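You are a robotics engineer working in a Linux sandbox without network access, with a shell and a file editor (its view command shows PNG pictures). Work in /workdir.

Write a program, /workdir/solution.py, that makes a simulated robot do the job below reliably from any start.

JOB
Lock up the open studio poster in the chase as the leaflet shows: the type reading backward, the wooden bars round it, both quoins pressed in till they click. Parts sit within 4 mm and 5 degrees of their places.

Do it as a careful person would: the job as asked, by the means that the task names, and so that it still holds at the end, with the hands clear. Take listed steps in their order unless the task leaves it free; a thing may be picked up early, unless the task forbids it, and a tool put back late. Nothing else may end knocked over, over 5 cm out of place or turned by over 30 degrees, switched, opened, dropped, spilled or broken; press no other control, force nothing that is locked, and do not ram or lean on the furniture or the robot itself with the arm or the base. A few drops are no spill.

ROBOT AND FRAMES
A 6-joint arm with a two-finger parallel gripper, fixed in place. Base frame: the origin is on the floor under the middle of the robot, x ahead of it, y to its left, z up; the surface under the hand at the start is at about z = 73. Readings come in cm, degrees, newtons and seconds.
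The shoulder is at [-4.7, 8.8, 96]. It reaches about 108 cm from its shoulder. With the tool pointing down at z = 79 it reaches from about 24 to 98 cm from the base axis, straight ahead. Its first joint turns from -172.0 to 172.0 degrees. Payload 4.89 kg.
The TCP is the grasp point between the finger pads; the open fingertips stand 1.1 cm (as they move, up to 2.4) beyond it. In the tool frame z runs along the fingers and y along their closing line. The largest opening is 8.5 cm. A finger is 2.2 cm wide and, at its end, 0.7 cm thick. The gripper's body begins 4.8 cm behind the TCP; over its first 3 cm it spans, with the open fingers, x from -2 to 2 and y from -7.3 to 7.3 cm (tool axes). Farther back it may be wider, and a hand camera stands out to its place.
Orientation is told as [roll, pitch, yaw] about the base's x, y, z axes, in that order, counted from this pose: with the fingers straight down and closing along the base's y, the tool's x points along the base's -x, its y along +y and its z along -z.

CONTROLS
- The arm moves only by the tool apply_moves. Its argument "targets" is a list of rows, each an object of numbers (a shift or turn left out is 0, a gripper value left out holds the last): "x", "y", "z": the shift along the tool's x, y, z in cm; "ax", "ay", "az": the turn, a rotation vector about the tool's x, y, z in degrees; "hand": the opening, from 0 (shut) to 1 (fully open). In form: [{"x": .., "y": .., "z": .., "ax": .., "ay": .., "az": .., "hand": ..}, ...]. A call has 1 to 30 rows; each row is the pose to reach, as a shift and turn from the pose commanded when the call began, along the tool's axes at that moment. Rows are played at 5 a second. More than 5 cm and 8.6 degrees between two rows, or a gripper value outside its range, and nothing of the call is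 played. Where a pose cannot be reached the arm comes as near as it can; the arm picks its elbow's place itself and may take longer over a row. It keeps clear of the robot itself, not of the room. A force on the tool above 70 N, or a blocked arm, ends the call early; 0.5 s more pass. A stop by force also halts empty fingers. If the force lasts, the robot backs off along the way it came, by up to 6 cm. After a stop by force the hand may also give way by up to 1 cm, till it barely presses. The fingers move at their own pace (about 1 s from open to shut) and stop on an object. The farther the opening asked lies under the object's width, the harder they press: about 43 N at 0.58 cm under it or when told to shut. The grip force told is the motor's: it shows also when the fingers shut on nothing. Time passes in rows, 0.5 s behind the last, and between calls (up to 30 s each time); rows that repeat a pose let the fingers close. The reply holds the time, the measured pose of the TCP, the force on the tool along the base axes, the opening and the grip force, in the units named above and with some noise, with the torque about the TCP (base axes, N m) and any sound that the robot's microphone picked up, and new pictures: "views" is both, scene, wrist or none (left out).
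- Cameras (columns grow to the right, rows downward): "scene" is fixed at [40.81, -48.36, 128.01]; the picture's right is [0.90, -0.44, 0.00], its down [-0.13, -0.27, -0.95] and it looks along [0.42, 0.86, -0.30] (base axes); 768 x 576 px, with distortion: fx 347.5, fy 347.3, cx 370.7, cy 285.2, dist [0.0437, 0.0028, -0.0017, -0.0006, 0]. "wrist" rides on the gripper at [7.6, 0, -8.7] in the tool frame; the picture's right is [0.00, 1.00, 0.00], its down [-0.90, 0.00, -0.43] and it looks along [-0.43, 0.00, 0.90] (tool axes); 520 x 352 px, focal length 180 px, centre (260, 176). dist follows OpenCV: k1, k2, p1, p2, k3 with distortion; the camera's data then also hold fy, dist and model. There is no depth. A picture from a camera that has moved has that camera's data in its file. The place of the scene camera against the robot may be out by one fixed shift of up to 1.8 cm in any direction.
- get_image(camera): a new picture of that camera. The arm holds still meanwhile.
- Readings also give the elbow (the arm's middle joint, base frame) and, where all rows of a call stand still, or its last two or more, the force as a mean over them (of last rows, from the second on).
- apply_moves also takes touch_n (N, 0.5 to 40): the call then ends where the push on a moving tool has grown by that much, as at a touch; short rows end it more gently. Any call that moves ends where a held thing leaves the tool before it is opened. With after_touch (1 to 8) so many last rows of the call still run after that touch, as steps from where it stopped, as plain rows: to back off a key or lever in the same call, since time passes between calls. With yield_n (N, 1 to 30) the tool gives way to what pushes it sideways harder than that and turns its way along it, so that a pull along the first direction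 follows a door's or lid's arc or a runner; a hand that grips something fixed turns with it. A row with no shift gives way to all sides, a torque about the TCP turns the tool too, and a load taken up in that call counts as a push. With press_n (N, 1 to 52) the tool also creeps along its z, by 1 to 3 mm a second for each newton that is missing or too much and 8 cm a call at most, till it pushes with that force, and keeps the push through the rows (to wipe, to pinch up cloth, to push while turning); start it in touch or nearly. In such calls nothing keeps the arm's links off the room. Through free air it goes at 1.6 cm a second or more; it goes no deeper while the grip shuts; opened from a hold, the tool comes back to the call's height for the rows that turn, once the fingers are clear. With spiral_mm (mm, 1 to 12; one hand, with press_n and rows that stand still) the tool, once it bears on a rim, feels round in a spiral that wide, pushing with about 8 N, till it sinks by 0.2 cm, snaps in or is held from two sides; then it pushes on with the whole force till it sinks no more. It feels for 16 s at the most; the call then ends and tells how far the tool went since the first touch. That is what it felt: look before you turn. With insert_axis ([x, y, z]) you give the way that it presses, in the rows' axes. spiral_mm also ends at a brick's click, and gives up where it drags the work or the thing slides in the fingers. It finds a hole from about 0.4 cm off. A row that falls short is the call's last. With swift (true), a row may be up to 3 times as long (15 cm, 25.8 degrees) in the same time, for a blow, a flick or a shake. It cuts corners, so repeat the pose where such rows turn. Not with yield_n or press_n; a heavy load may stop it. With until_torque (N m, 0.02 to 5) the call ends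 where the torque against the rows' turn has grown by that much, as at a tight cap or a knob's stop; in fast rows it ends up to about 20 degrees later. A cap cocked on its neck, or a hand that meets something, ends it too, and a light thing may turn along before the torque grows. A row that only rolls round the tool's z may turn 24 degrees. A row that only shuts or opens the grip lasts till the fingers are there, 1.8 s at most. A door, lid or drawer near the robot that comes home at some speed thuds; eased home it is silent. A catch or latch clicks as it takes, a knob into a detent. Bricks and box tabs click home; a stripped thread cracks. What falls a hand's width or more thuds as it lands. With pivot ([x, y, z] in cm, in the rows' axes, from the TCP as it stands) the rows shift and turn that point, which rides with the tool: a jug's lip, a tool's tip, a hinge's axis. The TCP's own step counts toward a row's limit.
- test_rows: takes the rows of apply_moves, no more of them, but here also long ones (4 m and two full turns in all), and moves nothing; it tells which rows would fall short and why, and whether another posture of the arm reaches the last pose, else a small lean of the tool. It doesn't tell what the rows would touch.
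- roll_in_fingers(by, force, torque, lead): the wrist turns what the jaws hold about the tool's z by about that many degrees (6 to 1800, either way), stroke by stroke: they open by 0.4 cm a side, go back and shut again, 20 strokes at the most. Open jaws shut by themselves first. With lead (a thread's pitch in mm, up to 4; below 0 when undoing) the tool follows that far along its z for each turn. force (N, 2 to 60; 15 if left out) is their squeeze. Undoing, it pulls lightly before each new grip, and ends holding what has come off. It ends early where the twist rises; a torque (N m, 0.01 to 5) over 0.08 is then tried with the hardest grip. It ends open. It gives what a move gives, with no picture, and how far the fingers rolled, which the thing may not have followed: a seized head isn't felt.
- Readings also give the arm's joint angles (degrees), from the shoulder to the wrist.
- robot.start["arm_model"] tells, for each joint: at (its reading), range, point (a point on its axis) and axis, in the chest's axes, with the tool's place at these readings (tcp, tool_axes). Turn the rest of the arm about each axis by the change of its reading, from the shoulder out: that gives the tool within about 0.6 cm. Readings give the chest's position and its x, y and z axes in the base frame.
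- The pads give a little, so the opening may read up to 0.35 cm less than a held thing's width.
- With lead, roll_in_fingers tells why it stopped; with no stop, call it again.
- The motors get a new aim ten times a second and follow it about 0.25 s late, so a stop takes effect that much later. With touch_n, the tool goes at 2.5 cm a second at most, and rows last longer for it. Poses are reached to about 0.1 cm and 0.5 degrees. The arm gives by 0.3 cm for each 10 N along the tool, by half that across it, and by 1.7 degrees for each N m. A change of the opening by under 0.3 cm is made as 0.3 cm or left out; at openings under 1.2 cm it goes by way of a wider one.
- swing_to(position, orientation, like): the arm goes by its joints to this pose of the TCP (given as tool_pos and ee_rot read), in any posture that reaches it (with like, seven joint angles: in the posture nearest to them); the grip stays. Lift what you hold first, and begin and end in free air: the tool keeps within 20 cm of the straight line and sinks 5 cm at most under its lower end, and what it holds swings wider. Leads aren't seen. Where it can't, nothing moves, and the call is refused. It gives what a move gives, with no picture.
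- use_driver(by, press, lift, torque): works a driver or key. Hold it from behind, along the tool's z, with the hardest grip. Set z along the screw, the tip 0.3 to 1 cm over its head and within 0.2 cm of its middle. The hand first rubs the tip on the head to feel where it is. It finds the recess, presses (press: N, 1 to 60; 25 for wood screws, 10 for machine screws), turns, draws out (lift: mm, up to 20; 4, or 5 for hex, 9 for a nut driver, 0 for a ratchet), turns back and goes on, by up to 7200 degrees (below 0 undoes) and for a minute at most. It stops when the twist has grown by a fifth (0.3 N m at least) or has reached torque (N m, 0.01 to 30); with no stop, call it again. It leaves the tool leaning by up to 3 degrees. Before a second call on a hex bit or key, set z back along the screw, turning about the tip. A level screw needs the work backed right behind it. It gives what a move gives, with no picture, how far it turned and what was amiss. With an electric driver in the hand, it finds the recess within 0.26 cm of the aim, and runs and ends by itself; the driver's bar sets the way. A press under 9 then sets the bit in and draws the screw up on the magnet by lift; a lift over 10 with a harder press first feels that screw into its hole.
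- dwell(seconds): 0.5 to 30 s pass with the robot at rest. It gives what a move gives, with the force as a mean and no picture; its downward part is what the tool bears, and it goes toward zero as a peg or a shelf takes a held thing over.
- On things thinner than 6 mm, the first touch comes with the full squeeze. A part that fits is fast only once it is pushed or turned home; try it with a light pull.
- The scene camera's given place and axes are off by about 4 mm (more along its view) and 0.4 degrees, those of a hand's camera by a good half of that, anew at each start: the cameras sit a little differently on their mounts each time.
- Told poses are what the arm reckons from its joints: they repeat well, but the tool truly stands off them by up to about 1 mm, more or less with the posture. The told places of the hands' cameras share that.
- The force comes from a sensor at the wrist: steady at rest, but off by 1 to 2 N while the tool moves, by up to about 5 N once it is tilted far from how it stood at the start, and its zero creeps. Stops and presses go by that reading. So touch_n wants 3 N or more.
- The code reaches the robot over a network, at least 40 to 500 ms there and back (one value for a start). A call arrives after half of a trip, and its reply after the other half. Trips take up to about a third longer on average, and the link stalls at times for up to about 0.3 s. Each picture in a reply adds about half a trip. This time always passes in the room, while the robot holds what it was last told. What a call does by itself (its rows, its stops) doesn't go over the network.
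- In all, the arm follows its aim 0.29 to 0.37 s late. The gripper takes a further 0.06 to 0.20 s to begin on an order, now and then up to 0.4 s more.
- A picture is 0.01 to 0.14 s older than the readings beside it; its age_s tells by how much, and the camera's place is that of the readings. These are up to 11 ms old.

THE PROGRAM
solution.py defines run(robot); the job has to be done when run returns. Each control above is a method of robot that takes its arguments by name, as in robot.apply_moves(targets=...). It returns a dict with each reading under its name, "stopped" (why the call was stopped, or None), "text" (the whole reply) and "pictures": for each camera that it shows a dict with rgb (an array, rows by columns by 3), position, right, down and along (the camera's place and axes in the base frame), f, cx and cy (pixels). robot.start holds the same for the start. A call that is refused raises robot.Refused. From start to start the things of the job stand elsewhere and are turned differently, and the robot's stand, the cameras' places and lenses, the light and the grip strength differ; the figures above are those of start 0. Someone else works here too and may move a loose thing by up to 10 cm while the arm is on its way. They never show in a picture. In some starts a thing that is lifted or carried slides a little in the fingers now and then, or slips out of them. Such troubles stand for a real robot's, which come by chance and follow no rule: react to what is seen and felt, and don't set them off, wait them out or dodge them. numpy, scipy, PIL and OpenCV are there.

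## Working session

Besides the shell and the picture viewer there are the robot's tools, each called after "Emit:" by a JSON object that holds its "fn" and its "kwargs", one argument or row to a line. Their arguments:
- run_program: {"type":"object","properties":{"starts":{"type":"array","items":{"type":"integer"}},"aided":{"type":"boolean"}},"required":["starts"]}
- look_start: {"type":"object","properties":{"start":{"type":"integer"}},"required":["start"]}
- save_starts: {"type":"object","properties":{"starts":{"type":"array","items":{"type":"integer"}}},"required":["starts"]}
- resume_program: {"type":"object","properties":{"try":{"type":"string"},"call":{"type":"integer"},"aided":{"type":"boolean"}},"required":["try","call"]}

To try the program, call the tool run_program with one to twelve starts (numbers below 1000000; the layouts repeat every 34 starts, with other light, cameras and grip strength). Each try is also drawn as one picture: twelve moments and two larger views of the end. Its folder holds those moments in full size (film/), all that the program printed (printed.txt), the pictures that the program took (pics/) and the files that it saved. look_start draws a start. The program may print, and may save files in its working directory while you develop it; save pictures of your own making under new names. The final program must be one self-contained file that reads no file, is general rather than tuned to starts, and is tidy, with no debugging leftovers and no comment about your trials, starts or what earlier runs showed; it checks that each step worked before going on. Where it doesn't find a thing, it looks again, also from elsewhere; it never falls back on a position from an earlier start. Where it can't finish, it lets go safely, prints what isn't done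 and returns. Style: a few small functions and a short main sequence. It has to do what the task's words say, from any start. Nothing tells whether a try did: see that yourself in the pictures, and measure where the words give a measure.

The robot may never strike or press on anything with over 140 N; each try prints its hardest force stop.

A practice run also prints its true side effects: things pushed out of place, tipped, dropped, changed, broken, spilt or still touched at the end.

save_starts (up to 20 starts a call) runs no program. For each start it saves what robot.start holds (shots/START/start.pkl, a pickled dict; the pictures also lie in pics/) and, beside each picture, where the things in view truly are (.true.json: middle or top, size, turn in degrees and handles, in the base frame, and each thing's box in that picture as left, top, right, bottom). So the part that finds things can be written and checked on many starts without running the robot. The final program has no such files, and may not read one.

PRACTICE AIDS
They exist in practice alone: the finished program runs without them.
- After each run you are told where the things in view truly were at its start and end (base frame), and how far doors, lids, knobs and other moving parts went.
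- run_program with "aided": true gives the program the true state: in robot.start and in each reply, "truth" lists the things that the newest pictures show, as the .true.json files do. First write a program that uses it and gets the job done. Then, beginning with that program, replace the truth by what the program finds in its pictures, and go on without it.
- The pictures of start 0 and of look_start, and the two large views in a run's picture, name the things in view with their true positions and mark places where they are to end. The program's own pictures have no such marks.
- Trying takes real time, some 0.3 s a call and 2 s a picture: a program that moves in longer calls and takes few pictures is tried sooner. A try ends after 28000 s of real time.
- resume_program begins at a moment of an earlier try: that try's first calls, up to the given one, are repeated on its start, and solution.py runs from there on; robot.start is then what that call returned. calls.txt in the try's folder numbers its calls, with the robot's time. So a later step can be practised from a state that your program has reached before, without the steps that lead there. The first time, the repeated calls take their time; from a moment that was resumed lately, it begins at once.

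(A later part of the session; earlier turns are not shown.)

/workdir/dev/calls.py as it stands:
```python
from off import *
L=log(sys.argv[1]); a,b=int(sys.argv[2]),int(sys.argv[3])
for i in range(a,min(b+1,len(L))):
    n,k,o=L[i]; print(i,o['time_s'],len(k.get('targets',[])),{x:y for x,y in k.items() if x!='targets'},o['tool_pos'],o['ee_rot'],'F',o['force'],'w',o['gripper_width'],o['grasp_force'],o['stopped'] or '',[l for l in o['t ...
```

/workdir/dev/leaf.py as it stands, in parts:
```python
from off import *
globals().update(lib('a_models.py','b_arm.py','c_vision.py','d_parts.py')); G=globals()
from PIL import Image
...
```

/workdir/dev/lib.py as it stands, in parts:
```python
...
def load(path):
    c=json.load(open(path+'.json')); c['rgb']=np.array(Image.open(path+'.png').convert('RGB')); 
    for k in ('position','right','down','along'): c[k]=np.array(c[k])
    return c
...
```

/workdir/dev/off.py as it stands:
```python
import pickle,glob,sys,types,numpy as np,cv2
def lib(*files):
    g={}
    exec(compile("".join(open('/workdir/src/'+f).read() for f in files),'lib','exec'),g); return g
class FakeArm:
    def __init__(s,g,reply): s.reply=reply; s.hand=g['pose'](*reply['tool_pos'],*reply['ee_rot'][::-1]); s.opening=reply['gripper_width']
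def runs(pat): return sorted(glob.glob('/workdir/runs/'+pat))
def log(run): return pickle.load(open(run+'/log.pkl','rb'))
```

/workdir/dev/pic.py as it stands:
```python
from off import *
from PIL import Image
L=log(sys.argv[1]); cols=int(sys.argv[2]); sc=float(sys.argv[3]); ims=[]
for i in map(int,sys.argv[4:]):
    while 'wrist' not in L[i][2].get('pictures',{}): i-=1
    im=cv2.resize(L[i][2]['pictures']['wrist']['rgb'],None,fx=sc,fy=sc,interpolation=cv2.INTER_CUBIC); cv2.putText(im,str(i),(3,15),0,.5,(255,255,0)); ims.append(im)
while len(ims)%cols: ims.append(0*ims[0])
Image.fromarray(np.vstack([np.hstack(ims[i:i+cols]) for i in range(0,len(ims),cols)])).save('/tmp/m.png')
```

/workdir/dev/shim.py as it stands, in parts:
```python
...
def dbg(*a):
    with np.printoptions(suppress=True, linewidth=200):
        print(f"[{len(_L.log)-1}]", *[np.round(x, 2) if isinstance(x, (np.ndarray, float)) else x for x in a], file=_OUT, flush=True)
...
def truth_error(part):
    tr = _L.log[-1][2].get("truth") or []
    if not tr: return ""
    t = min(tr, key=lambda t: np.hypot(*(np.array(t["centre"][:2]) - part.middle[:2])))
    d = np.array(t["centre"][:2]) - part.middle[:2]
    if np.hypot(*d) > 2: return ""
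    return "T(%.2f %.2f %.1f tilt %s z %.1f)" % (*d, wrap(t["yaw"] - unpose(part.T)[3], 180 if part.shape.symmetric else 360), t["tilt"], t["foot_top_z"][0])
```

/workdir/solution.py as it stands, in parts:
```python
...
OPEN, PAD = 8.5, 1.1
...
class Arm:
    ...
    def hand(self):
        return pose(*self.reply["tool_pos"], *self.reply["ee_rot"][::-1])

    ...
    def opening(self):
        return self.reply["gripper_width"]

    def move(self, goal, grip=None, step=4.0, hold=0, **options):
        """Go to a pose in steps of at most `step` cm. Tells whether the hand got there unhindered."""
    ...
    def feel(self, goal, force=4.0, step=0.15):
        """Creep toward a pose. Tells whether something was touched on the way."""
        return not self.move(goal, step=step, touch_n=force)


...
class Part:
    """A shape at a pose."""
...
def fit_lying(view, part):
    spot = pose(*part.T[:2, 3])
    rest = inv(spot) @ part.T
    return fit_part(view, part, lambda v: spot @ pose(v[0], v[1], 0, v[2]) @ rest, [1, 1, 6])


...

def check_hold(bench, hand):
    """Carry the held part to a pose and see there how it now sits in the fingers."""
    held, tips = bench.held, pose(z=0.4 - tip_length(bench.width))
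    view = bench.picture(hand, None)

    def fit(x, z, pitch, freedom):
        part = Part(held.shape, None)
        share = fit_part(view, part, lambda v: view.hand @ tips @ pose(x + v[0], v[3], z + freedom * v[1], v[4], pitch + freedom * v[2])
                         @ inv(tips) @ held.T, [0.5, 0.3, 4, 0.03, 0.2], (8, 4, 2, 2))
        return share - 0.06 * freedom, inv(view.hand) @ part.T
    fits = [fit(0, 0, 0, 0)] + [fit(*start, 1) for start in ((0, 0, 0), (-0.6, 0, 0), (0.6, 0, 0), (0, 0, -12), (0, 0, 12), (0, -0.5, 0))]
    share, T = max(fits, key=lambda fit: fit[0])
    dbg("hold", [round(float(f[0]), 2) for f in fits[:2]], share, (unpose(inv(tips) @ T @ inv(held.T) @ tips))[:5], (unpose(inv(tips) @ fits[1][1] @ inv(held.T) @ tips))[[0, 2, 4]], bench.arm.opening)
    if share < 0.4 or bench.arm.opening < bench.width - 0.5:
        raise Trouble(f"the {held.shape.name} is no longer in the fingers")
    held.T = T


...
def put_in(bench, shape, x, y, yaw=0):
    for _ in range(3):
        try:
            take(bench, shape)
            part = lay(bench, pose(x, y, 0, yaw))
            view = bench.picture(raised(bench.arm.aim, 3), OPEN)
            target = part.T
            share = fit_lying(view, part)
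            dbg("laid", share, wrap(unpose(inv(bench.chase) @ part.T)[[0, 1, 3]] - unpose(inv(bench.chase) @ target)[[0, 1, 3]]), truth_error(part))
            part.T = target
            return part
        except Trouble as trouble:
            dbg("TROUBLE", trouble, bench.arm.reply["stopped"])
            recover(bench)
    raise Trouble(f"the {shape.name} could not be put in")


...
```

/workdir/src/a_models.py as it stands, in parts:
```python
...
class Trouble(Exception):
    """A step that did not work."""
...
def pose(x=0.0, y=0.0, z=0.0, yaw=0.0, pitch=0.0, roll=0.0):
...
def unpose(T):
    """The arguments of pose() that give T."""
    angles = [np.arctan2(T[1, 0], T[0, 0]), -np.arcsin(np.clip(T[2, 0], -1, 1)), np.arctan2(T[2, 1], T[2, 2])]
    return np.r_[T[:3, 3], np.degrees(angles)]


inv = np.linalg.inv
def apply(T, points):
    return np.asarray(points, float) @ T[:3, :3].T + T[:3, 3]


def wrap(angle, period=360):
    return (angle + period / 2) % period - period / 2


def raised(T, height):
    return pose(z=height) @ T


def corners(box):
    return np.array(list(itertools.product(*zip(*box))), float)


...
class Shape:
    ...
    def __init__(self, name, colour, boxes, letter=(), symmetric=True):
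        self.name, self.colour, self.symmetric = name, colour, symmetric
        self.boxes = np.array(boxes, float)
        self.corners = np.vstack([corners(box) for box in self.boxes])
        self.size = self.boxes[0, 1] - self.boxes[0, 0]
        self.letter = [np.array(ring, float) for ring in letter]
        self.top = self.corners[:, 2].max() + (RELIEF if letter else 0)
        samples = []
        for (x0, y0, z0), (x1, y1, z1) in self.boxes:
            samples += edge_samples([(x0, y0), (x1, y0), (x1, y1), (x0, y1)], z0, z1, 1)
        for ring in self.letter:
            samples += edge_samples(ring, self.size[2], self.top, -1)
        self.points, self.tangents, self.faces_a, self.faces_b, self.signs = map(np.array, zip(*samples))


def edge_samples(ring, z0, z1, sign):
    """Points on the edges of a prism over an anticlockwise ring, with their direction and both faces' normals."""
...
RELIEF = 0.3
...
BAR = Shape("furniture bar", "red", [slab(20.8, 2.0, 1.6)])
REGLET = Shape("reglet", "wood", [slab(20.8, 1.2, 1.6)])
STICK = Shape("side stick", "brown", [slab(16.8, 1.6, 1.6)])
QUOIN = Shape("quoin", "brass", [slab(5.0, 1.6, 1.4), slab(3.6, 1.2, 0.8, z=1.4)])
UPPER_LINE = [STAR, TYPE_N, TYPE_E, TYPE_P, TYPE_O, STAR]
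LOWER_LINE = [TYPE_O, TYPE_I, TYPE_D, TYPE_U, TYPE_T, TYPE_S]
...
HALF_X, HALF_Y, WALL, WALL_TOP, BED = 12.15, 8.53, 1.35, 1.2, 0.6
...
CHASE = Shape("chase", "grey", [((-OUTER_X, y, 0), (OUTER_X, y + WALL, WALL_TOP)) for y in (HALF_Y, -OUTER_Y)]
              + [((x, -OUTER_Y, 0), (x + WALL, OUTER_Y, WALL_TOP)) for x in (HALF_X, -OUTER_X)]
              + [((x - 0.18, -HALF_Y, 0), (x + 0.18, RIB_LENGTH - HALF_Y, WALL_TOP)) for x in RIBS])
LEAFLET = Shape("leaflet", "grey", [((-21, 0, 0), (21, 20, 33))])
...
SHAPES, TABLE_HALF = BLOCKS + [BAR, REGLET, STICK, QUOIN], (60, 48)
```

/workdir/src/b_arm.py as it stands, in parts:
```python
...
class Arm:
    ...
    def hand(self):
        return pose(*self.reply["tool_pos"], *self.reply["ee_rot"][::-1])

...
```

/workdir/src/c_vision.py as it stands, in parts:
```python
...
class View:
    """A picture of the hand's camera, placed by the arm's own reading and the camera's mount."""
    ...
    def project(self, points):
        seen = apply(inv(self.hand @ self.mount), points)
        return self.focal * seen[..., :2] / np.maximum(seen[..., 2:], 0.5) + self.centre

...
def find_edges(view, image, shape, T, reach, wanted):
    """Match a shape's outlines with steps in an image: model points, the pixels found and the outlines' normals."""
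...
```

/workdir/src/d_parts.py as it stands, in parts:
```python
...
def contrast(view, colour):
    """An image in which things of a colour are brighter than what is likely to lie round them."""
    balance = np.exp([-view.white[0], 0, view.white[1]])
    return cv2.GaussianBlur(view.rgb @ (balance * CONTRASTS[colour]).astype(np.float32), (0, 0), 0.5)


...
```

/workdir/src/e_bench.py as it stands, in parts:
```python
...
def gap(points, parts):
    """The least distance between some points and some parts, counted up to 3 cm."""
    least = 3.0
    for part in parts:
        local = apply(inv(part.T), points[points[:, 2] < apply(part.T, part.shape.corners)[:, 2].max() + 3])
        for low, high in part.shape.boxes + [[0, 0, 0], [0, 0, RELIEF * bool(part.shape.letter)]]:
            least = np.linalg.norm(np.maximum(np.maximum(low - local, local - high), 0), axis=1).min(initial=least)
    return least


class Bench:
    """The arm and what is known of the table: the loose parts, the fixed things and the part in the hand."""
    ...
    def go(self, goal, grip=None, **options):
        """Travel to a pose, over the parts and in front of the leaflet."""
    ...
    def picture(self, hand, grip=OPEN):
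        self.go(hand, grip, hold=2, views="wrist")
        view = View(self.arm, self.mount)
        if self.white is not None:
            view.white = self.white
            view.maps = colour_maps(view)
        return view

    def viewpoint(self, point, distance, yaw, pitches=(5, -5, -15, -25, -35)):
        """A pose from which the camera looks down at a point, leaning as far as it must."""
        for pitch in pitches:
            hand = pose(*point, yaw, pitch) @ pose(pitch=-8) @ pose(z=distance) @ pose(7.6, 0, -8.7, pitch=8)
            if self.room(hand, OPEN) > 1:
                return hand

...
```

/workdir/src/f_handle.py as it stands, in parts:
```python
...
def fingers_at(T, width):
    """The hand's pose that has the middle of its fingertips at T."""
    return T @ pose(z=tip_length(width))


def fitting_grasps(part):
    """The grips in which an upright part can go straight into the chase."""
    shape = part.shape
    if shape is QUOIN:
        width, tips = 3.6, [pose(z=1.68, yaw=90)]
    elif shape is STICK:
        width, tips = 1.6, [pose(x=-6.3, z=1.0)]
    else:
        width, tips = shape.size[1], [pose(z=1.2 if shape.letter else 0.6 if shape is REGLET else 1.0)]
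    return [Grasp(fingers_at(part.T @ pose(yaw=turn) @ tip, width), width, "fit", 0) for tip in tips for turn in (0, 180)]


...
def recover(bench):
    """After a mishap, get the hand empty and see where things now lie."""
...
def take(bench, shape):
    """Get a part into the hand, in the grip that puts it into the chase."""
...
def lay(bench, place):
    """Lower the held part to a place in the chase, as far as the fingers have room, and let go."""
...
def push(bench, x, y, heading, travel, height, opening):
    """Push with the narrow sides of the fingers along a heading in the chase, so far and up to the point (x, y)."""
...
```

View /tmp/m.png

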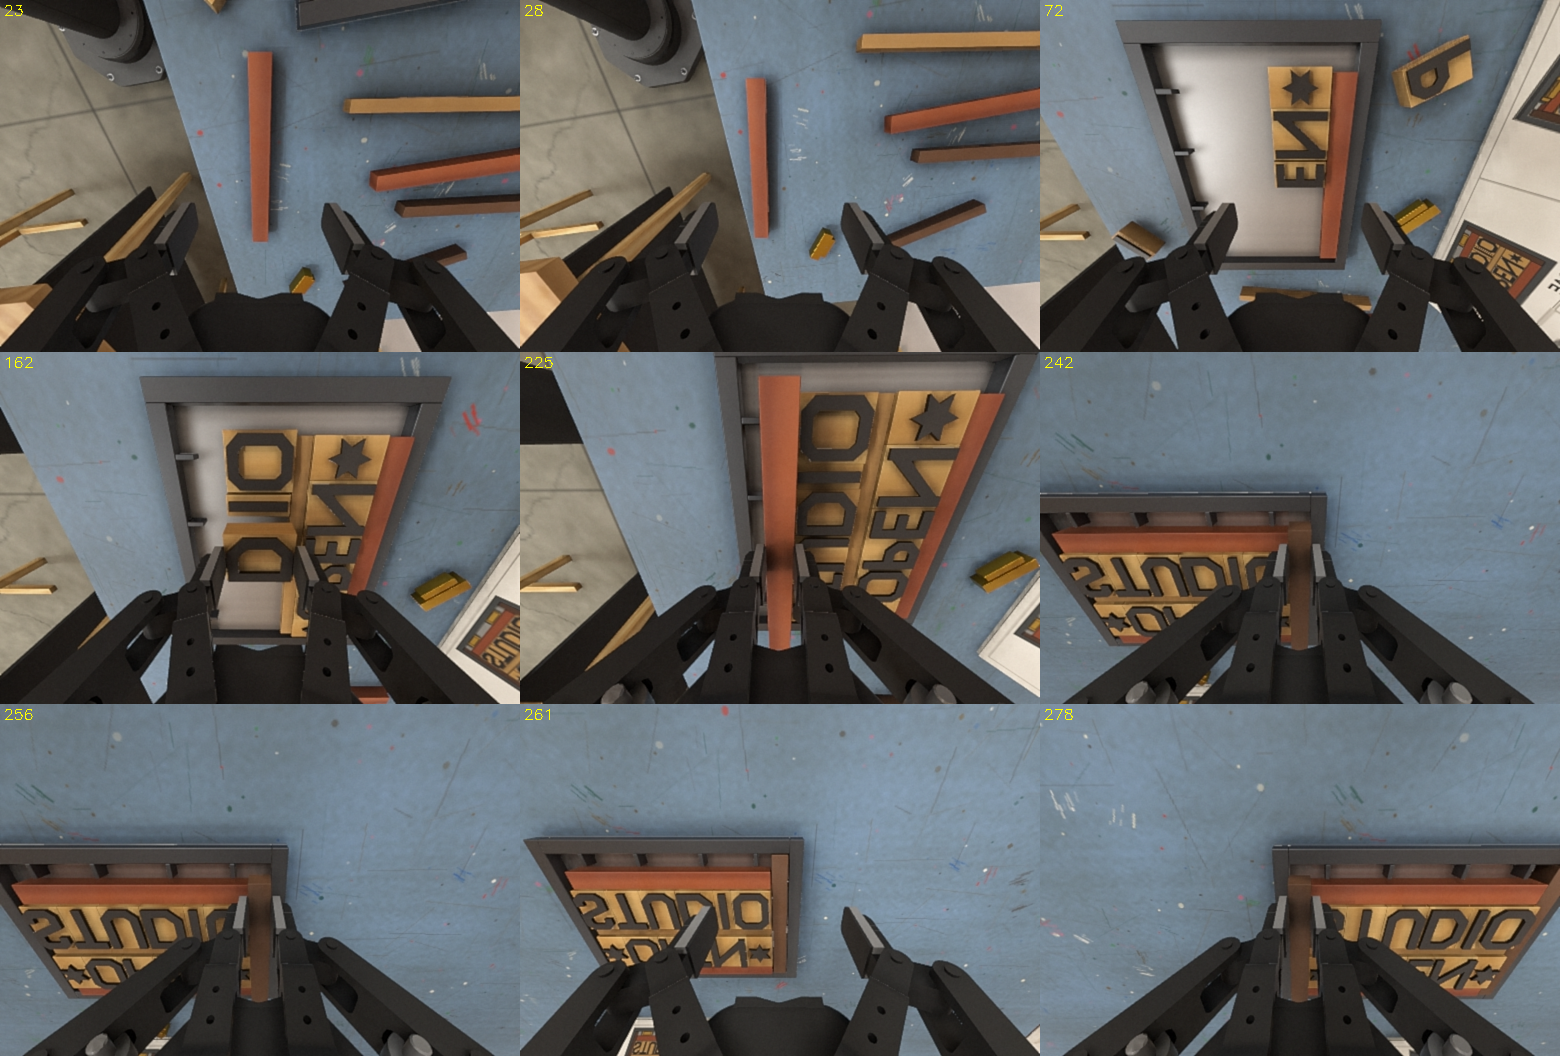

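```bash
cd /workdir; python - <<'E'
s=open('src/a_models.py').read()
s=s.replace('''        self.top = self.corners[:, 2].max() + (RELIEF if letter else 0)
''','''        self.solids = list(self.boxes)
        if letter:
            points = np.vstack(self.letter)
            self.solids.append([np.r_[points.min(0), 0], np.r_[points.max(0), self.size[2] + RELIEF]])
''')
s=s.replace("edge_samples(ring, self.size[2], self.top, -1)","edge_samples(ring, self.size[2], self.size[2] + RELIEF, -1)")
open('src/a_models.py','w').write(s)
s=open('src/e_bench.py').read()
s=s.replace("part.shape.boxes + [[0, 0, 0], [0, 0, RELIEF * bool(part.shape.letter)]]","part.shape.solids")
open('src/e_bench.py','w').write(s)
s=open('src/f_handle.py').read()
s=s.replace("[pose(x=-6.3, z=1.0)]","[pose(x=1.46, z=1.0)]")
open('src/f_handle.py','w').write(s)
E
cat > src/g_main.py <<'E'


# ---------------------------------------------------------------- the job

LINE, SHIFT, PLAY = 20.8, 0.2, 0.12
TOP_BAR_Y, UPPER_Y, REGLET_Y, LOWER_Y, BOTTOM_BAR_Y = HALF_Y - np.array([1.0, 4.5, 7.6, 10.7, 14.2])


def put_in(bench, shape, x, y, yaw=0):
    for _ in range(5):
        try:
            take(bench, shape)
            part = lay(bench, pose(x, y, 0, yaw))
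            view = bench.picture(raised(bench.arm.aim, 3), OPEN)
            target = part.T
            share = fit_lying(view, part)
            dbg("laid", share, wrap(unpose(inv(bench.chase) @ part.T)[[0, 1, 3]] - unpose(inv(bench.chase) @ target)[[0, 1, 3]]), truth_error(part))
            dbg_keep("laid", view, shape, target)
            part.T = target
            return part
        except Trouble as trouble:
            dbg("TROUBLE", trouble, bench.arm.reply["stopped"])
            recover(bench)
    raise Trouble(f"the {shape.name} could not be put in")


def set_top_bar(bench):
    put_in(bench, BAR, SHIFT, TOP_BAR_Y - PLAY)


def set_line(bench, shapes, y):
    x, parts = SHIFT - (LINE + PLAY * (len(shapes) - 1)) / 2, []
    for shape in shapes:
        parts.append(put_in(bench, shape, x + shape.size[0] / 2, y - PLAY))
        x += shape.size[0] + PLAY
    for side, heading in ((-1, 0), (1, 180)):
        push(bench, SHIFT + side * LINE / 2, y - PLAY, heading, 0.9, WALL_TOP + 0.12, 1.5)
    x = SHIFT - LINE / 2
    for part in parts:
        part.T = bench.chase @ pose(x + part.shape.size[0] / 2, y)
        x += part.shape.size[0]


def set_upper_line(bench):
    set_line(bench, UPPER_LINE, UPPER_Y - PLAY)


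def set_reglet(bench):
    reglet = put_in(bench, REGLET, SHIFT, REGLET_Y - 2)
    push(bench, 0, REGLET_Y - 0.6 + 0.05, 90, 2.8, 0.25, OPEN)
    reglet.T = bench.chase @ pose(SHIFT, REGLET_Y)
    for part in bench.fixed[1:-1]:
        part.T = bench.chase @ pose(y=PLAY) @ inv(bench.chase) @ part.T


def set_lower_line(bench):
    set_line(bench, LOWER_LINE, LOWER_Y)


def set_bottom_bar(bench):
    bar = put_in(bench, BAR, SHIFT, BOTTOM_BAR_Y - 0.29)
    push(bench, 0, BOTTOM_BAR_Y - 1 + 0.05, 90, 0.9, WALL_TOP + 0.1, OPEN)
    bar.T = bench.chase @ pose(SHIFT, BOTTOM_BAR_Y)


def set_sticks(bench):
    put_in(bench, STICK, -(HALF_X + LINE / 2 - SHIFT) / 2, 0, 90)
    for y in (UPPER_Y, LOWER_Y):
        push(bench, 1.6 + LINE - HALF_X - 0.05, y, 180, 0.9, WALL_TOP + 0.1, 4.4)
    put_in(bench, STICK, HALF_X - 0.95, 0, 90)


def set_quoins(bench):
    for x in (-6, 6):
        quoin = put_in(bench, QUOIN, x, (BOTTOM_BAR_Y - 1 - HALF_Y) / 2)
        arm = bench.arm
        top = fingers_at(bench.chase @ pose(x, -7.6, 2.2, 90), 0)
        bench.go(raised(top, 1.8), 0, hold=3)
        arm.feel(raised(top, -0.3))
        dbg("top", unpose(inv(top) @ arm.hand), arm.reply["force"])
        for k in range(10):
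            arm.move(raised(arm.aim, -0.15), hold=2)
            dbg("press", unpose(inv(top) @ arm.hand)[:3], arm.reply["force"], [l for l in arm.reply["text"].split("\n") if l.split(":")[0] not in KNOWN])
            if arm.reply["force"][2] > 45: break
        arm.move(raised(top, 3))


KNOWN = ['time_s', 'tool_pos', 'ee_rot', 'force', 'wrist_torque', 'gripper_width', 'grasp_force', 'joint angles', 'elbow', "joints allow a turn about the tool's z of", 'chest position', 'chest axes']
STEPS = [find_chase, find_leaflet, Bench.survey, set_top_bar, set_upper_line, set_reglet, set_lower_line, set_bottom_bar, set_sticks,
         set_quoins]


def run(robot):
    bench = Bench(robot)
    for step in dbg_steps(bench, STEPS):
        step(bench)
    bench.picture(bench.viewpoint(apply(bench.chase, [0, 0, 0]), 18, unpose(bench.chase)[3] + 90))
E
cat >> dev/shim.py <<'E'
_ALL = SHAPES + [CHASE, LEAFLET]
_KEPT = []
def dbg_keep(tag, view, shape, T):
    _KEPT.append((tag, len(_L.log) - 1, _ALL.index(shape), np.array(T)))
    _pk.dump(_KEPT, open("kept.pkl", "wb"))
def dbg_steps(bench, steps):
    first = 0
    if _RESUME:
        first, st = _RESUME
        for k, v in st.items():
            setattr(bench, k, [Part(_ALL[i], np.array(T)) for i, T in v] if k in ("loose", "fixed", "leaflet") else v)
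        bench.arm.grip = bench.arm.opening
    for i, step in list(enumerate(steps))[first:]:
        st = {k: [(_ALL.index(p.shape), p.T) for p in v] if k in ("loose", "fixed", "leaflet") else v for k, v in vars(bench).items() if k != "arm"}
        _pk.dump((i, st), open(f"state{i}.pkl", "wb"))
        dbg("STEP", i, step.__name__)
        yield step
_RESUME = None
E
cat > build.sh <<'E'
#!/bin/bash
# build.sh [state.pkl]
cd /workdir; cat src/[a-g]_*.py dev/shim.py > solution.py
if [ -n "$1" ]; then python - "$1" >> solution.py <<'P'
import sys,zlib,base64
print("import zlib as _z, base64 as _b\n_RESUME = _pk.loads(_z.decompress(_b.b64decode(%r)))"%base64.b64encode(zlib.compress(open(sys.argv[1],'rb').read())))
P
fi
python -c "exec(open('solution.py').read(),{})"
E
./build.sh
```

```text
(no output)
```

Emit:
{"fn": "run_program", "kwargs": {
  "starts": [1],
  "aided": true
}}

```text
start 1: the program ran to its end; ended at 751 s after 352 calls; force stops 0; side effects: none; picture: runs/011_start1/film.png
truly, at the start (base frame, cm): long furniture bar middle [64.6, 43.7, 73.8], turned 53.0 degrees; star type block middle [30.4, 84.5, 74.2], turned 120.0 degrees; letter o type block middle [34.6, 79.3, 74.2], turned 153.0 degrees; letter p type block middle [17.0, 72.6, 74.2], turned -62.0 degrees; letter e type block middle [31.0, 45.0, 74.2], turned 101.0 degrees; letter n type block middle [56.6, 66.2, 74.2], turned 136.0 degrees; star type block middle [29.8, 72.9, 74.2], turned 57.0 degrees; thin reglet middle [65.6, 37.6, 73.8], turned 45.0 degrees; letter s type block middle [18.9, 62.8, 74.2], turned 109.0 degrees; letter t type block middle [3.2, 73.1, 74.2], turned 61.0 degrees; letter u type block middle [32.6, 97.7, 74.2], turned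 -60.0 degrees; letter d type block middle [22.2, 82.3, 74.2], turned 133.0 degrees; letter i type block middle [37.4, 68.6, 74.2], turned 136.0 degrees; letter o type block middle [40.5, 94.1, 74.2], turned -36.0 degrees; long furniture bar middle [70.1, 35.1, 73.8], turned 54.0 degrees; side stick middle [84.1, 31.2, 73.8], turned 108.0 degrees
truly, at the end (base frame, cm): long furniture bar middle [42.2, 48.7, 74.4], turned -45.0 degrees; star type block middle [55.4, 49.3, 74.8], turned -45.0 degrees; letter o type block middle [52.8, 51.8, 74.8], turned 135.0 degrees; letter p type block middle [50.2, 54.4, 74.8], turned -45.0 degrees; letter e type block middle [48.1, 56.6, 74.8], turned -45.0 degrees; letter n type block middle [45.5, 59.2, 74.8], turned 135.0 degrees; star type block middle [42.8, 61.9, 74.8], turned -45.0 degrees; thin reglet middle [46.9, 53.4, 74.4], turned -45.0 degrees; letter s type block middle [50.9, 45.0, 74.8], turned -45.0 degrees; letter t type block middle [48.4, 47.5, 74.8], turned -45.0 degrees; letter u type block middle [45.8, 50.1, 74.8], turned -45.0 degrees; letter d type block middle [43.0, 52.9, 74.8], turned -45.0 degrees; letter i type block middle [41.0, 54.9, 74.8], turned -45.0 degrees; letter o type block middle [38.8, 57.1, 74.8], turned 135.0 degrees; long furniture bar middle [51.5, 58.1, 74.4], turned -45.0 degrees; side stick middle [54.3, 44.8, 74.4], turned -135.0 degrees
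cpu 14
```

```bash
cd /workdir; R=$(ls -d runs/*_start1 | tail -1); echo $R; awk '/STEP 7/{f=1} f||/TROUBLE|aside|not conf|survey|chase|fetch/' $R/dbg.txt | cut -c1-170
```

```text
runs/011_start1
[0] STEP 0 find_chase
[13] chase [ 46.34  52.73  73.63 -44.97  -0.     0.  ] 0.71 [ 0.11  0.22  0.41 -0.05 -0.03 -0.31]
[14] STEP 2 survey
[22] survey 18 ['D', 'E', 'N', 'O', 'O', 'P', 'S', 'T', 'U', 'fur', 'fur', 'quo', 'quo', 'r', 'r', 'reg', 'sid', 'sid']
[129] grab letter O fetch [-33.29  24.33   2.26  98.6  -30.     0.  ] T(-0.01 -0.10 0.4 tilt 0 z 73.0)
[133] aside [-26.9    6.     2.38  -0.   -30.     0.  ]
[173] grab letter U fetch [-40.56  21.89   2.1  -14.42  40.     0.  ] T(0.04 -0.11 -0.6 tilt 0 z 73.0)
[177] aside [-26.92   5.     2.22  -0.    40.     0.  ]
[226] STEP 7 set_bottom_bar
[228] grab furniture bar fit [19.25  6.47  2.82 98.36 -0.    0.  ] T(0.07 -0.01 -0.4 tilt 0 z 73.0)
[233] hold [1.0, 0.94] 1.0 [0.01 0.02 0.   0.13 0.  ] [ 0.02  0.25 -1.2 ] 2.0
[235] lay 1.35 False [-0.01  0.01  1.37 -0.    0.1   0.1 ] [0.7, 0.6, -0.3]
[238] laid 1.0 [-0.02 -0.02 -0.24] T(0.06 -0.08 0.2 tilt 0 z 73.6)
[242] push 0 -6.62 90 False [-0.1  -0.02 -0.01] [-1.3, -1.1, 0.4]
[243] STEP 8 set_sticks
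[245] grab side stick fit [42.75 -9.56  2.84 88.35 -0.    0.  ] 
[250] hold [0.86, 0.8] 0.86 [ 0.11  0.02  0.   -0.   -0.  ] [ 0.15  0.19 -0.19] 1.6
[252] lay 1.08 True [-0.02  0.02  1.32 -0.03  0.1  -0.1 ] [0.2, 1.1, 0.3]
[255] laid 0.59 [-0.07 -0.08 -0.15] 
[258] push 10.2 4.03 180 False [-0.11 -0.03 -0.06] [2.7, -0.7, 0.3]
[264] push 10.2 -2.17 180 False [-0.11 -0.01 -0.01] [3.4, -2.2, -0.5]
[267] not confirmed side stick [('side stick', 42.0, 11.4, 152.5, 0.0)]
[268] grab side stick fit [ 43.23  10.82   2.84 -27.36  -0.     0.  ] T(-0.03 -0.03 0.3 tilt 0 z 73.0)
[273] hold [0.84, 0.82] 0.84 [-0.06  0.01 -0.    0.09  0.  ] [-0.02  0.13  0.06] 1.6
[275] lay 1.38 False [ 0.05 -0.01  1.46  0.06 -0.    0.1 ] [0.8, -0.1, -0.6]
[278] laid 0.58 [0.04 0.   0.  ] T(0.01 0.01 -0.0 tilt 0 z 73.6)
[278] STEP 9 set_quoins
[279] grab quoin right [  7.97  17.53   1.9   80.03 -25.     0.  ] 
[283] aside [  18.38   13.      1.78 -180.     60.      0.  ]
[290] TROUBLE the arm was held up on its way None
[293] grab quoin fit [19.97 13.02  3.38  0.11 -0.    0.  ] 
[298] hold [0.97, 0.94] 0.97 [-0.09  0.01  0.    0.03  0.  ] [ 0.03 -0.19  0.46] 3.6
[300] lay 0.03 True [ 0.02 -0.06  1.51 -0.3  -0.1   0.1 ] [0.6, 0.7, 0.0]
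[303] laid 0.66 [-0.   -0.09 -0.23] 
[305] top [ 0.02  0.04  0.17  0.07  0.1  -0.2 ] [0.8, 0.8, 0.5]
[306] press [0.05 0.04 0.16] [0.1, 0.3, 4.6] ['mean force: [0.16, 0.23, 4.39]']
[307] press [0.09 0.04 0.15] [0.0, 0.2, 6.8] ['mean force: [-0.1, -0.01, 6.94]']
[308] press [0.07 0.02 0.15] [0.0, 1.0, 9.1] ['mean force: [-0.09, 1.11, 9.02]']
[309] press [0.12 0.03 0.1 ] [-1.6, -0.8, 14.1] ['mean force: [-1.52, -0.96, 13.88]']
[310] press [0.1  0.01 0.09] [-1.2, 0.0, 16.1] ['mean force: [-1.31, 0.02, 15.87]']
[311] press [0.03 0.03 0.01] [-2.4, -3.1, 19.1] ['mean force: [-2.49, -2.4, 19.07]', 'heard: snap']
[312] press [0.03 0.03 0.01] [-2.7, -3.5, 21.5] ['mean force: [-2.73, -3.63, 21.66]']
[313] press [0.04 0.03 0.01] [-3.4, -4.6, 26.5] ['mean force: [-3.52, -4.61, 26.25]']
[314] press [0.04 0.03 0.01] [-4.1, -5.1, 28.7] ['mean force: [-3.97, -5.1, 28.77]']
[315] press [0.04 0.03 0.  ] [-4.8, -5.9, 33.2] ['mean force: [-4.77, -5.94, 33.39]']
[317] grab quoin right [  34.03  -13.76    1.9  -179.78  -25.      0.  ] 
[321] aside [ 41.   -12.38   1.78  90.    60.    -0.  ]
[328] grab quoin fit [ 41.   -13.77   3.38  90.44  -0.     0.  ] 
[333] hold [0.93, 0.91] 0.93 [-0.03  0.02 -0.   -0.03 -0.  ] [ 0.07 -0.16  0.01] 3.6
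[335] lay 0.03 True [-0.01 -0.01  0.23  0.04  0.2   0.1 ] [-0.3, 0.6, 0.9]
[338] laid 0.6 [-0.02 -0.    0.04] 
[340] top [ 0.02 -0.02  0.15  0.07 -0.    0.1 ] [0.4, 0.6, 0.5]
[341] press [ 0.02 -0.02  0.14] [0.0, 0.0, 4.7] ['mean force: [-0.06, 0.01, 4.61]']
[342] press [ 0.04 -0.02  0.13] [-0.5, -0.4, 7.3] ['mean force: [-0.57, -0.4, 7.32]']
[343] press [ 0.04 -0.02  0.13] [-1.0, -1.0, 10.0] ['mean force: [-1.11, -0.75, 9.76]']
[344] press [ 0.04 -0.02  0.12] [-1.8, -1.5, 14.5] ['mean force: [-1.96, -1.42, 14.6]']
[345] press [ 0.05 -0.02  0.12] [-2.6, -1.8, 17.0] ['mean force: [-2.52, -1.85, 17.06]']
[346] press [ 0.06 -0.02  0.11] [-3.4, -2.5, 21.7] ['mean force: [-3.37, -2.43, 21.56]']
[347] press [0.01 0.   0.02] [-5.0, -4.0, 23.0] ['mean force: [-5.02, -3.75, 22.77]', 'heard: snap']
[348] press [-0.    0.    0.02] [-4.8, -3.5, 26.8] ['mean force: [-4.85, -3.38, 26.62]']
[349] press [ 0.01 -0.    0.02] [-5.3, -3.6, 29.3] ['mean force: [-5.26, -3.67, 29.22]']
[350] press [ 0.01 -0.    0.01] [-6.2, -4.4, 34.0] ['mean force: [-6.19, -4.4, 33.8]']
```

View /workdir/runs/011_start1/film.png

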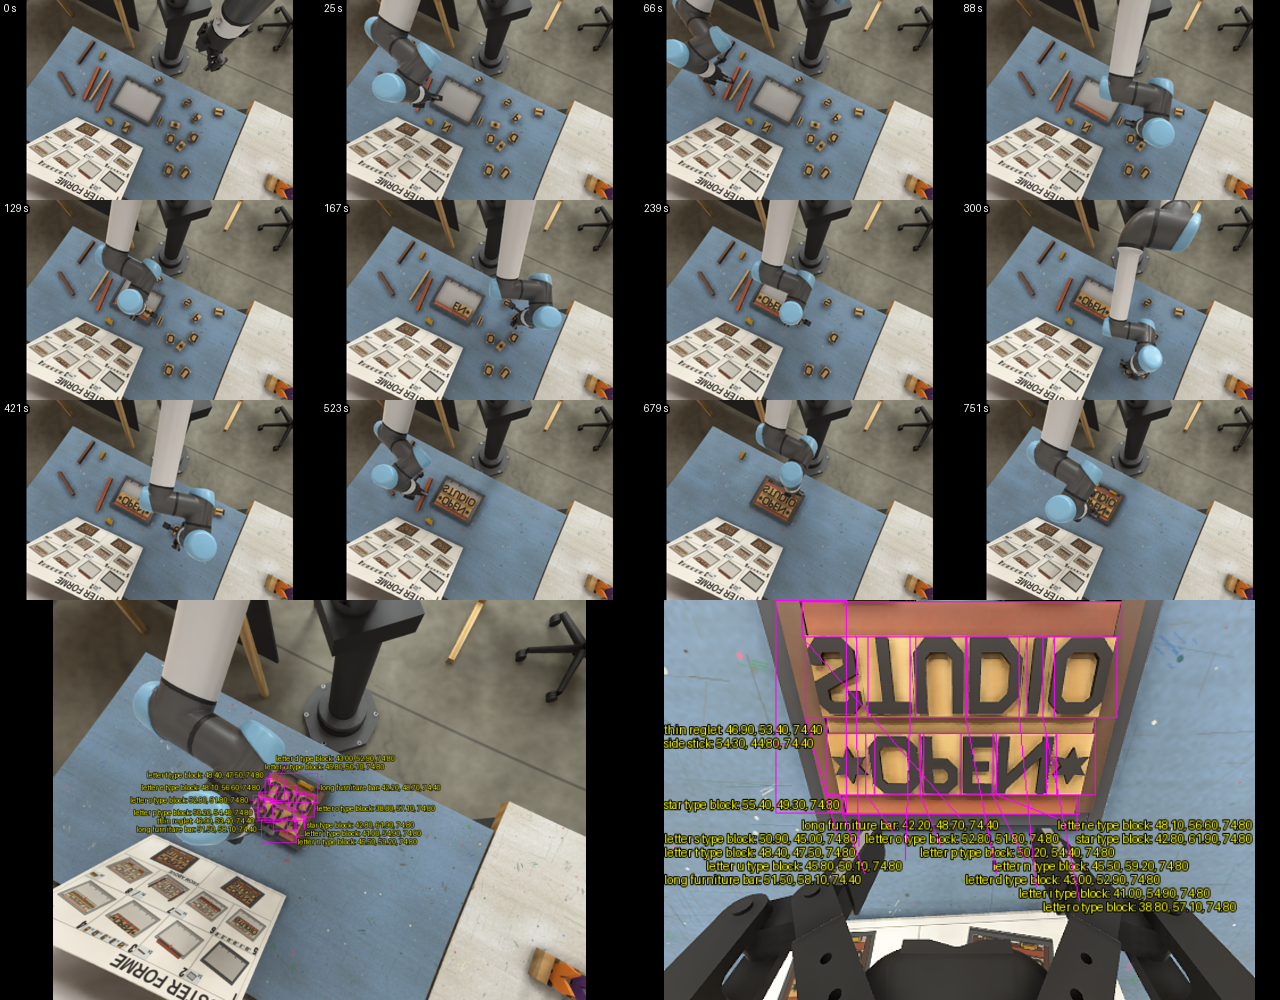

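```bash
cd /workdir; python dev/calls.py runs/011_start1 279 294 | cut -c1-260;  python dev/calls.py runs/011_start1 251 253 | cut -c1-200; python dev/calls.py runs/011_start1 299 302 | cut -c1-200; python dev/pic.py runs/011_start1 3 1 250 255 273 279 292 298 303 328 352; python -c "
import pickle
L=pickle.load(open('runs/011_start1/log.pkl','rb')); print(L[311][2]['text']); print(L[311][2].keys())"
```

```text
279 615.8 6 {'views': 'wrist'} [61.97, 57.62, 81.89] [0.1, -24.7, 35.7] F [0.4, 1.3, 0.1] w 8.48 0.1  []
280 617.7 5 {} [63.47, 58.89, 77.89] [0.1, -24.7, 35.2] F [0.6, 1.6, -0.4] w 6.4 0.1  []
281 620.1 8 {'touch_n': 6} [64.34, 59.48, 75.5] [0.1, -24.7, 35.2] F [0.6, 1.9, 0.3] w 6.4 0.2  []
282 622.0 3 {} [64.35, 59.56, 75.53] [0.1, -24.7, 35.2] F [0.3, 1.5, 0.2] w 4.99 29.0  []
283 623.6 3 {} [64.34, 59.47, 79.31] [0.1, -25.2, 35.2] F [0.4, 1.4, -0.9] w 4.99 29.2  []
284 627.7 17 {} [68.49, 48.93, 79.08] [-0.2, 59.8, 134.8] F [-1.9, -3.7, 1.0] w 4.99 29.0  []
285 628.9 2 {} [68.54, 48.96, 76.4] [-0.4, 59.8, 134.6] F [-2.3, -3.7, 1.6] w 4.99 29.1  []
286 630.4 4 {'touch_n': 4.0} [68.54, 48.93, 75.4] [-0.4, 59.8, 134.6] F [-2.5, -4.3, 1.5] w 4.99 29.3  []
287 632.2 3 {} [68.54, 48.93, 75.4] [-0.4, 59.8, 134.6] F [-2.6, -4.0, 2.1] w 5.52 0.1  []
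288 633.5 3 {} [66.92, 50.55, 76.61] [-0.4, 59.8, 134.6] F [-2.3, -4.1, 1.7] w 5.52 0.0  []
289 634.5 1 {} [66.93, 50.48, 78.71] [-0.3, 59.7, 134.7] F [-2.7, -3.6, 1.9] w 5.52 0.0  []
290 636.7 26 {'views': 'wrist'} [67.55, 49.7, 80.12] [-0.2, 44.5, 89.1] F [-1.3, -3.4, 1.1] w 8.51 0.0  []
291 637.7 1 {} [67.54, 49.71, 80.09] [-0.2, 44.6, 89.1] F [-1.1, -3.6, 0.8] w 8.51 0.1  []
292 639.9 7 {'views': 'wrist'} [67.66, 56.63, 86.69] [0.1, 5.0, 89.1] F [-0.1, 0.1, -0.2] w 8.51 0.0  []
293 644.7 19 {'views': 'wrist'} [69.73, 47.82, 83.98] [0.2, 0.1, -44.8] F [0.5, 0.9, -0.7] w 8.51 0.0  []
294 646.7 5 {} [69.69, 47.82, 79.56] [0.0, 0.1, -44.8] F [0.8, 0.9, -0.5] w 4.99 0.0  []
251 561.9 2 {} [39.43, 61.54, 79.7] [-0.1, 0.1, 45.0] F [0.8, 1.0, 0.0] w 1.6 24.7  []
252 564.5 8 {'touch_n': 4.0} [39.37, 61.58, 78.39] [-0.1, 0.1, 45.0] F [0.2, 1.1, 0.3] w 1.6 25.0 stopped in row 8: the force on the tool changed by as much as was asked; the commanded pose now lies o
253 566.1 3 {} [39.36, 61.59, 78.39] [-0.1, 0.1, 45.0] F [0.5, 0.9, -0.1] w 2.11 0.0  []
299 657.3 2 {} [36.75, 51.72, 80.12] [0.1, 0.1, 44.7] F [0.2, 1.0, -0.5] w 3.6 29.2  []
300 659.5 13 {'touch_n': 4.0} [36.84, 51.71, 79.12] [0.1, 0.1, 44.7] F [0.6, 0.7, 0.0] w 3.6 29.1 stopped in row 8: the force on the tool changed by as much as was asked; the commanded pose now lies o
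301 661.0 3 {} [36.83, 51.72, 79.12] [-0.4, -0.1, 44.7] F [0.5, 1.2, 0.0] w 4.13 0.0  []
302 662.4 3 {} [36.83, 51.75, 81.66] [-0.4, -0.2, 44.7] F [0.6, 0.7, 0.0] w 4.13 0.0  []
time_s: 677.4
tool_pos: [36.73, 51.64, 78.24]
ee_rot: [-0.2, 0.1, 45.1]
force: [-2.4, -3.1, 19.1]
mean force: [-2.49, -2.4, 19.07]
wrist_torque: [-0.15, 0.24, 0.01]
gripper_width: 0.0
grasp_force: 27.7
joint angles: [46.4, 32.4, 0.0, 106.2, 138.6, 90.2, 1.3]
elbow: [21.2, 17.0, 131.91]
joints allow a turn about the tool's z of: [170.0, -170.0]
chest position: [-0.03, -0.04, 95.99]
chest axes: [[1.0, 0.0, 0.0003], [0.0, 1.0, 0.0004], [-0.0003, -0.0004, 1.0]]
heard: snap
dict_keys(['stopped', 'text', 'time_s', 'tool_pos', 'ee_rot', 'force', 'mean force', 'wrist_torque', 'gripper_width', 'grasp_force', 'joint angles', 'elbow', "joints allow a turn about the tool's z of", 'chest position', 'chest axes', 'heard', 'truth', 'pictures'])
```

View /tmp/m.png

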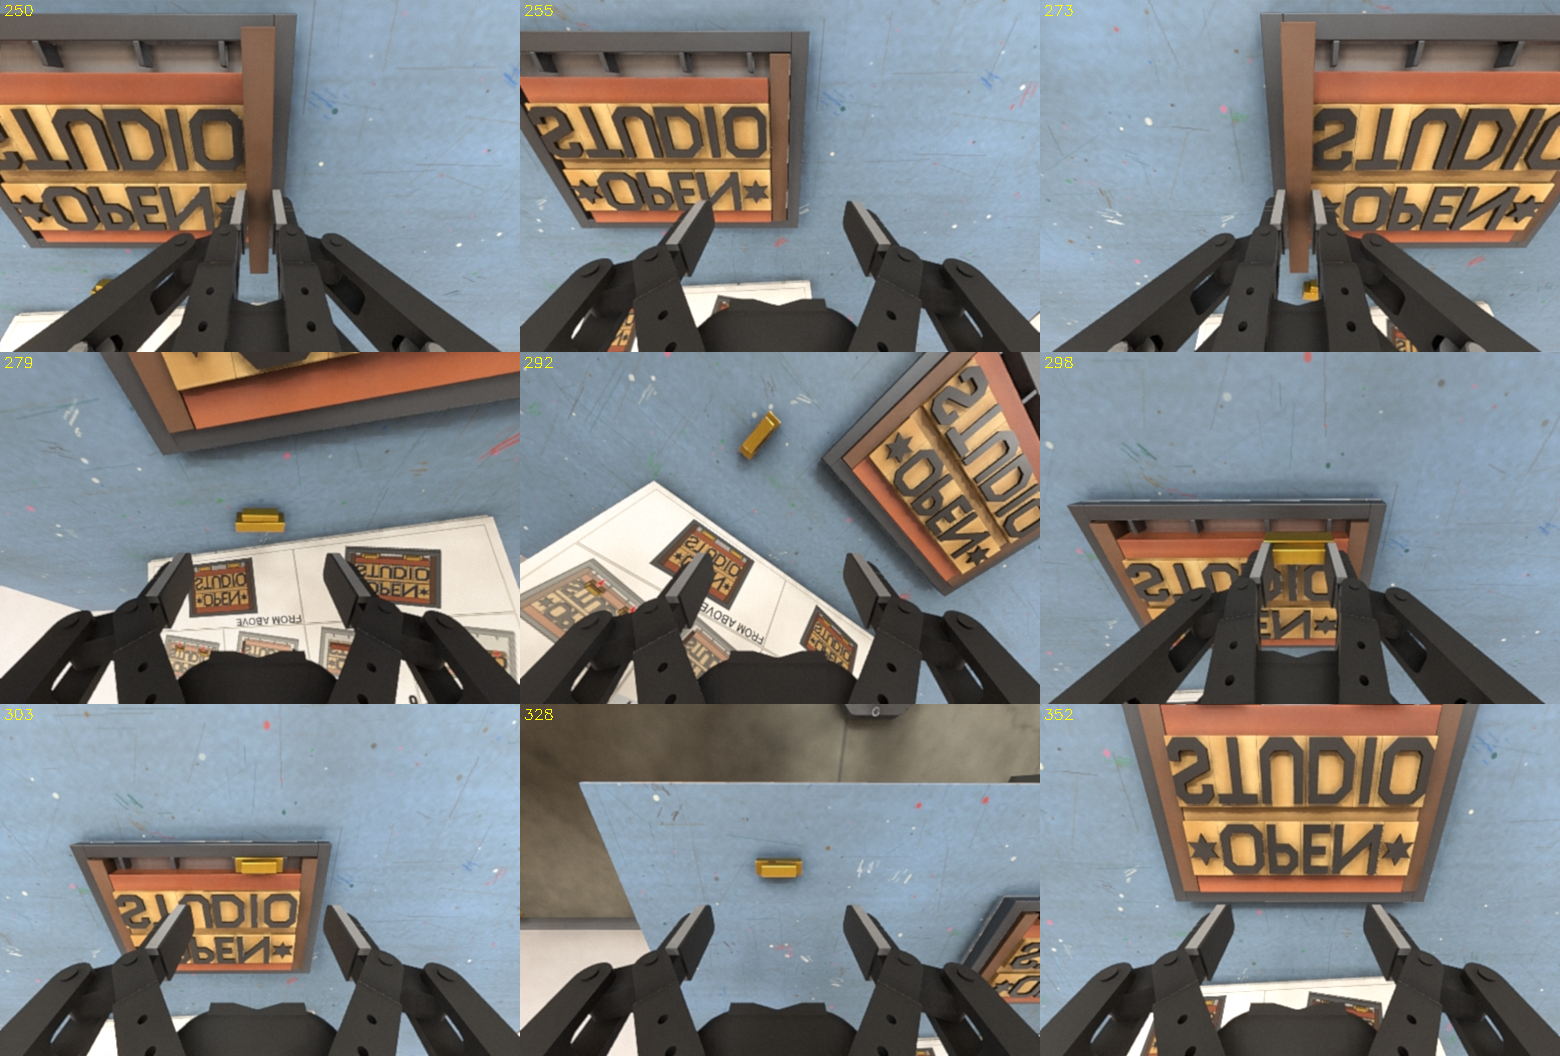

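```bash
cd /workdir; python -c "
import pickle
L=pickle.load(open('runs/011_start1/log.pkl','rb')); print(L[290][2]['text'][-700:]); print(L[289][2]['joint angles'])"
cat > dev/replay.py <<'E'
from off import *
import os,tempfile
class Fake:
    class Refused(Exception): pass
    def __init__(s,L): s.L=L; s.i=0; s.start=L[0][2]
    def __getattr__(s,n):
        def f(**k): s.i+=1; return s.L[s.i][2]
        return f
def replay(run,hooks):
    g={}; exec(compile(open(run+'/solution.py').read(),'sol','exec'),g)
    L=log(run); r=Fake(L); d=os.getcwd(); os.chdir(tempfile.mkdtemp())
    for name,h in hooks.items():
        def w(*a,_o=g[name],_h=h,**k): _h(g,r,*a); return _o(*a,**k)
        g[name]=w
    g['_pk']=types.SimpleNamespace(dump=lambda *a:None)
    g['run'](r); os.chdir(d); return g,L
def events(run):
    """grab / hold events of a run, cached"""
    f=run+'/events.pkl'
    if not os.path.exists(f):
        ev=[]
        def grab(g,r,b,part,grasp): ev.append(('grab',r.i,part.shape.name,part.T.copy(),b.mount,b.white,b.chase))
        def hold(g,r,b,hand):
            i=r.i+1
            while i<len(r.L)-1 and 'wrist' not in r.L[i][2].get('pictures',{}): i+=1
            ev.append(('hold',i,b.held.shape.name,b.held.T.copy(),b.mount,b.white,b.chase))
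        replay(run,{'grab':grab,'check_hold':hold}); pickle.dump(ev,open(f,'wb'))
    return pickle.load(open(f,'rb'))
E
cat > dev/ov.py <<'E'
from replay import *
from PIL import Image
globals().update(lib('a_models.py','b_arm.py','c_vision.py','d_parts.py')); G=globals()
run=os.path.abspath(sys.argv[1]); L=log(run); S={s.name:s for s in SHAPES}; ims=[]
for tag,i,name,T,mount,white,chase in events(run):
    if not any(k in name for k in sys.argv[2].split(',')): continue
    v=View(FakeArm(G,L[i][2]),mount); v.white=white; s=S[name]
    if tag=='hold': T=v.hand@T
    pts,found,normal,n=find_edges(v,contrast(v,s.colour),s,T,3,True)
    uv=v.project(apply(T,pts)); c=v.project(apply(T,[0,0,1])); r=48 if s.size[0]<10 else 144; k=384/(2*r)
    im=cv2.resize(cv2.getRectSubPix(v.rgb,(2*r,2*r),(float(c[0]),float(c[1]))),None,fx=k,fy=k,interpolation=cv2.INTER_CUBIC).clip(0,255).astype(np.uint8)
    for a,b in zip(uv,found):
        f=lambda p:tuple(((p-c+r)*k-.5).round().astype(int)); cv2.circle(im,f(a),1,(0,255,0),-1); cv2.line(im,f(a),f(a+(b-a)*3),(255,0,255))
    cv2.putText(im,f'{tag} {i} {len(pts)}/{n}',(3,15),0,.5,(255,255,0)); ims.append(im)
while len(ims)%4: ims.append(0*ims[0])
Image.fromarray(np.vstack([np.hstack(ims[i:i+4]) for i in range(0,len(ims),4)])).save('/tmp/m.png')
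E
cd dev; python ov.py ../runs/011_start1 "quoin,stick,letter E"
```

```text
time_s: 636.7
tool_pos: [67.55, 49.7, 80.12]
ee_rot: [-0.2, 44.5, 89.1]
force: [-1.3, -3.4, 1.1]
wrist_torque: [0.45, -0.1, 0.14]
gripper_width: 8.51
grasp_force: 0.0
joint angles: [38.7, 83.4, 0.0, 4.1, 55.5, 122.9, -40.8]
elbow: [38.49, 26.89, 100.9]
out of reach, approached as far as the arm can: row 7 (row 7: joint 3 at its end (1 is at the shoulder); short by 0.3 cm and 7.0 degrees)
joints allow a turn about the tool's z of: [210.0, -130.0]
chest position: [-0.0, 0.0, 95.99]
chest axes: [[1.0, -0.0001, 0.0], [0.0001, 1.0, 0.0], [0.0, 0.0, 1.0]]
[45.1, 63.3, 0.0, 64.8, 128.0, 149.7, -89.7]
cpu 18
```

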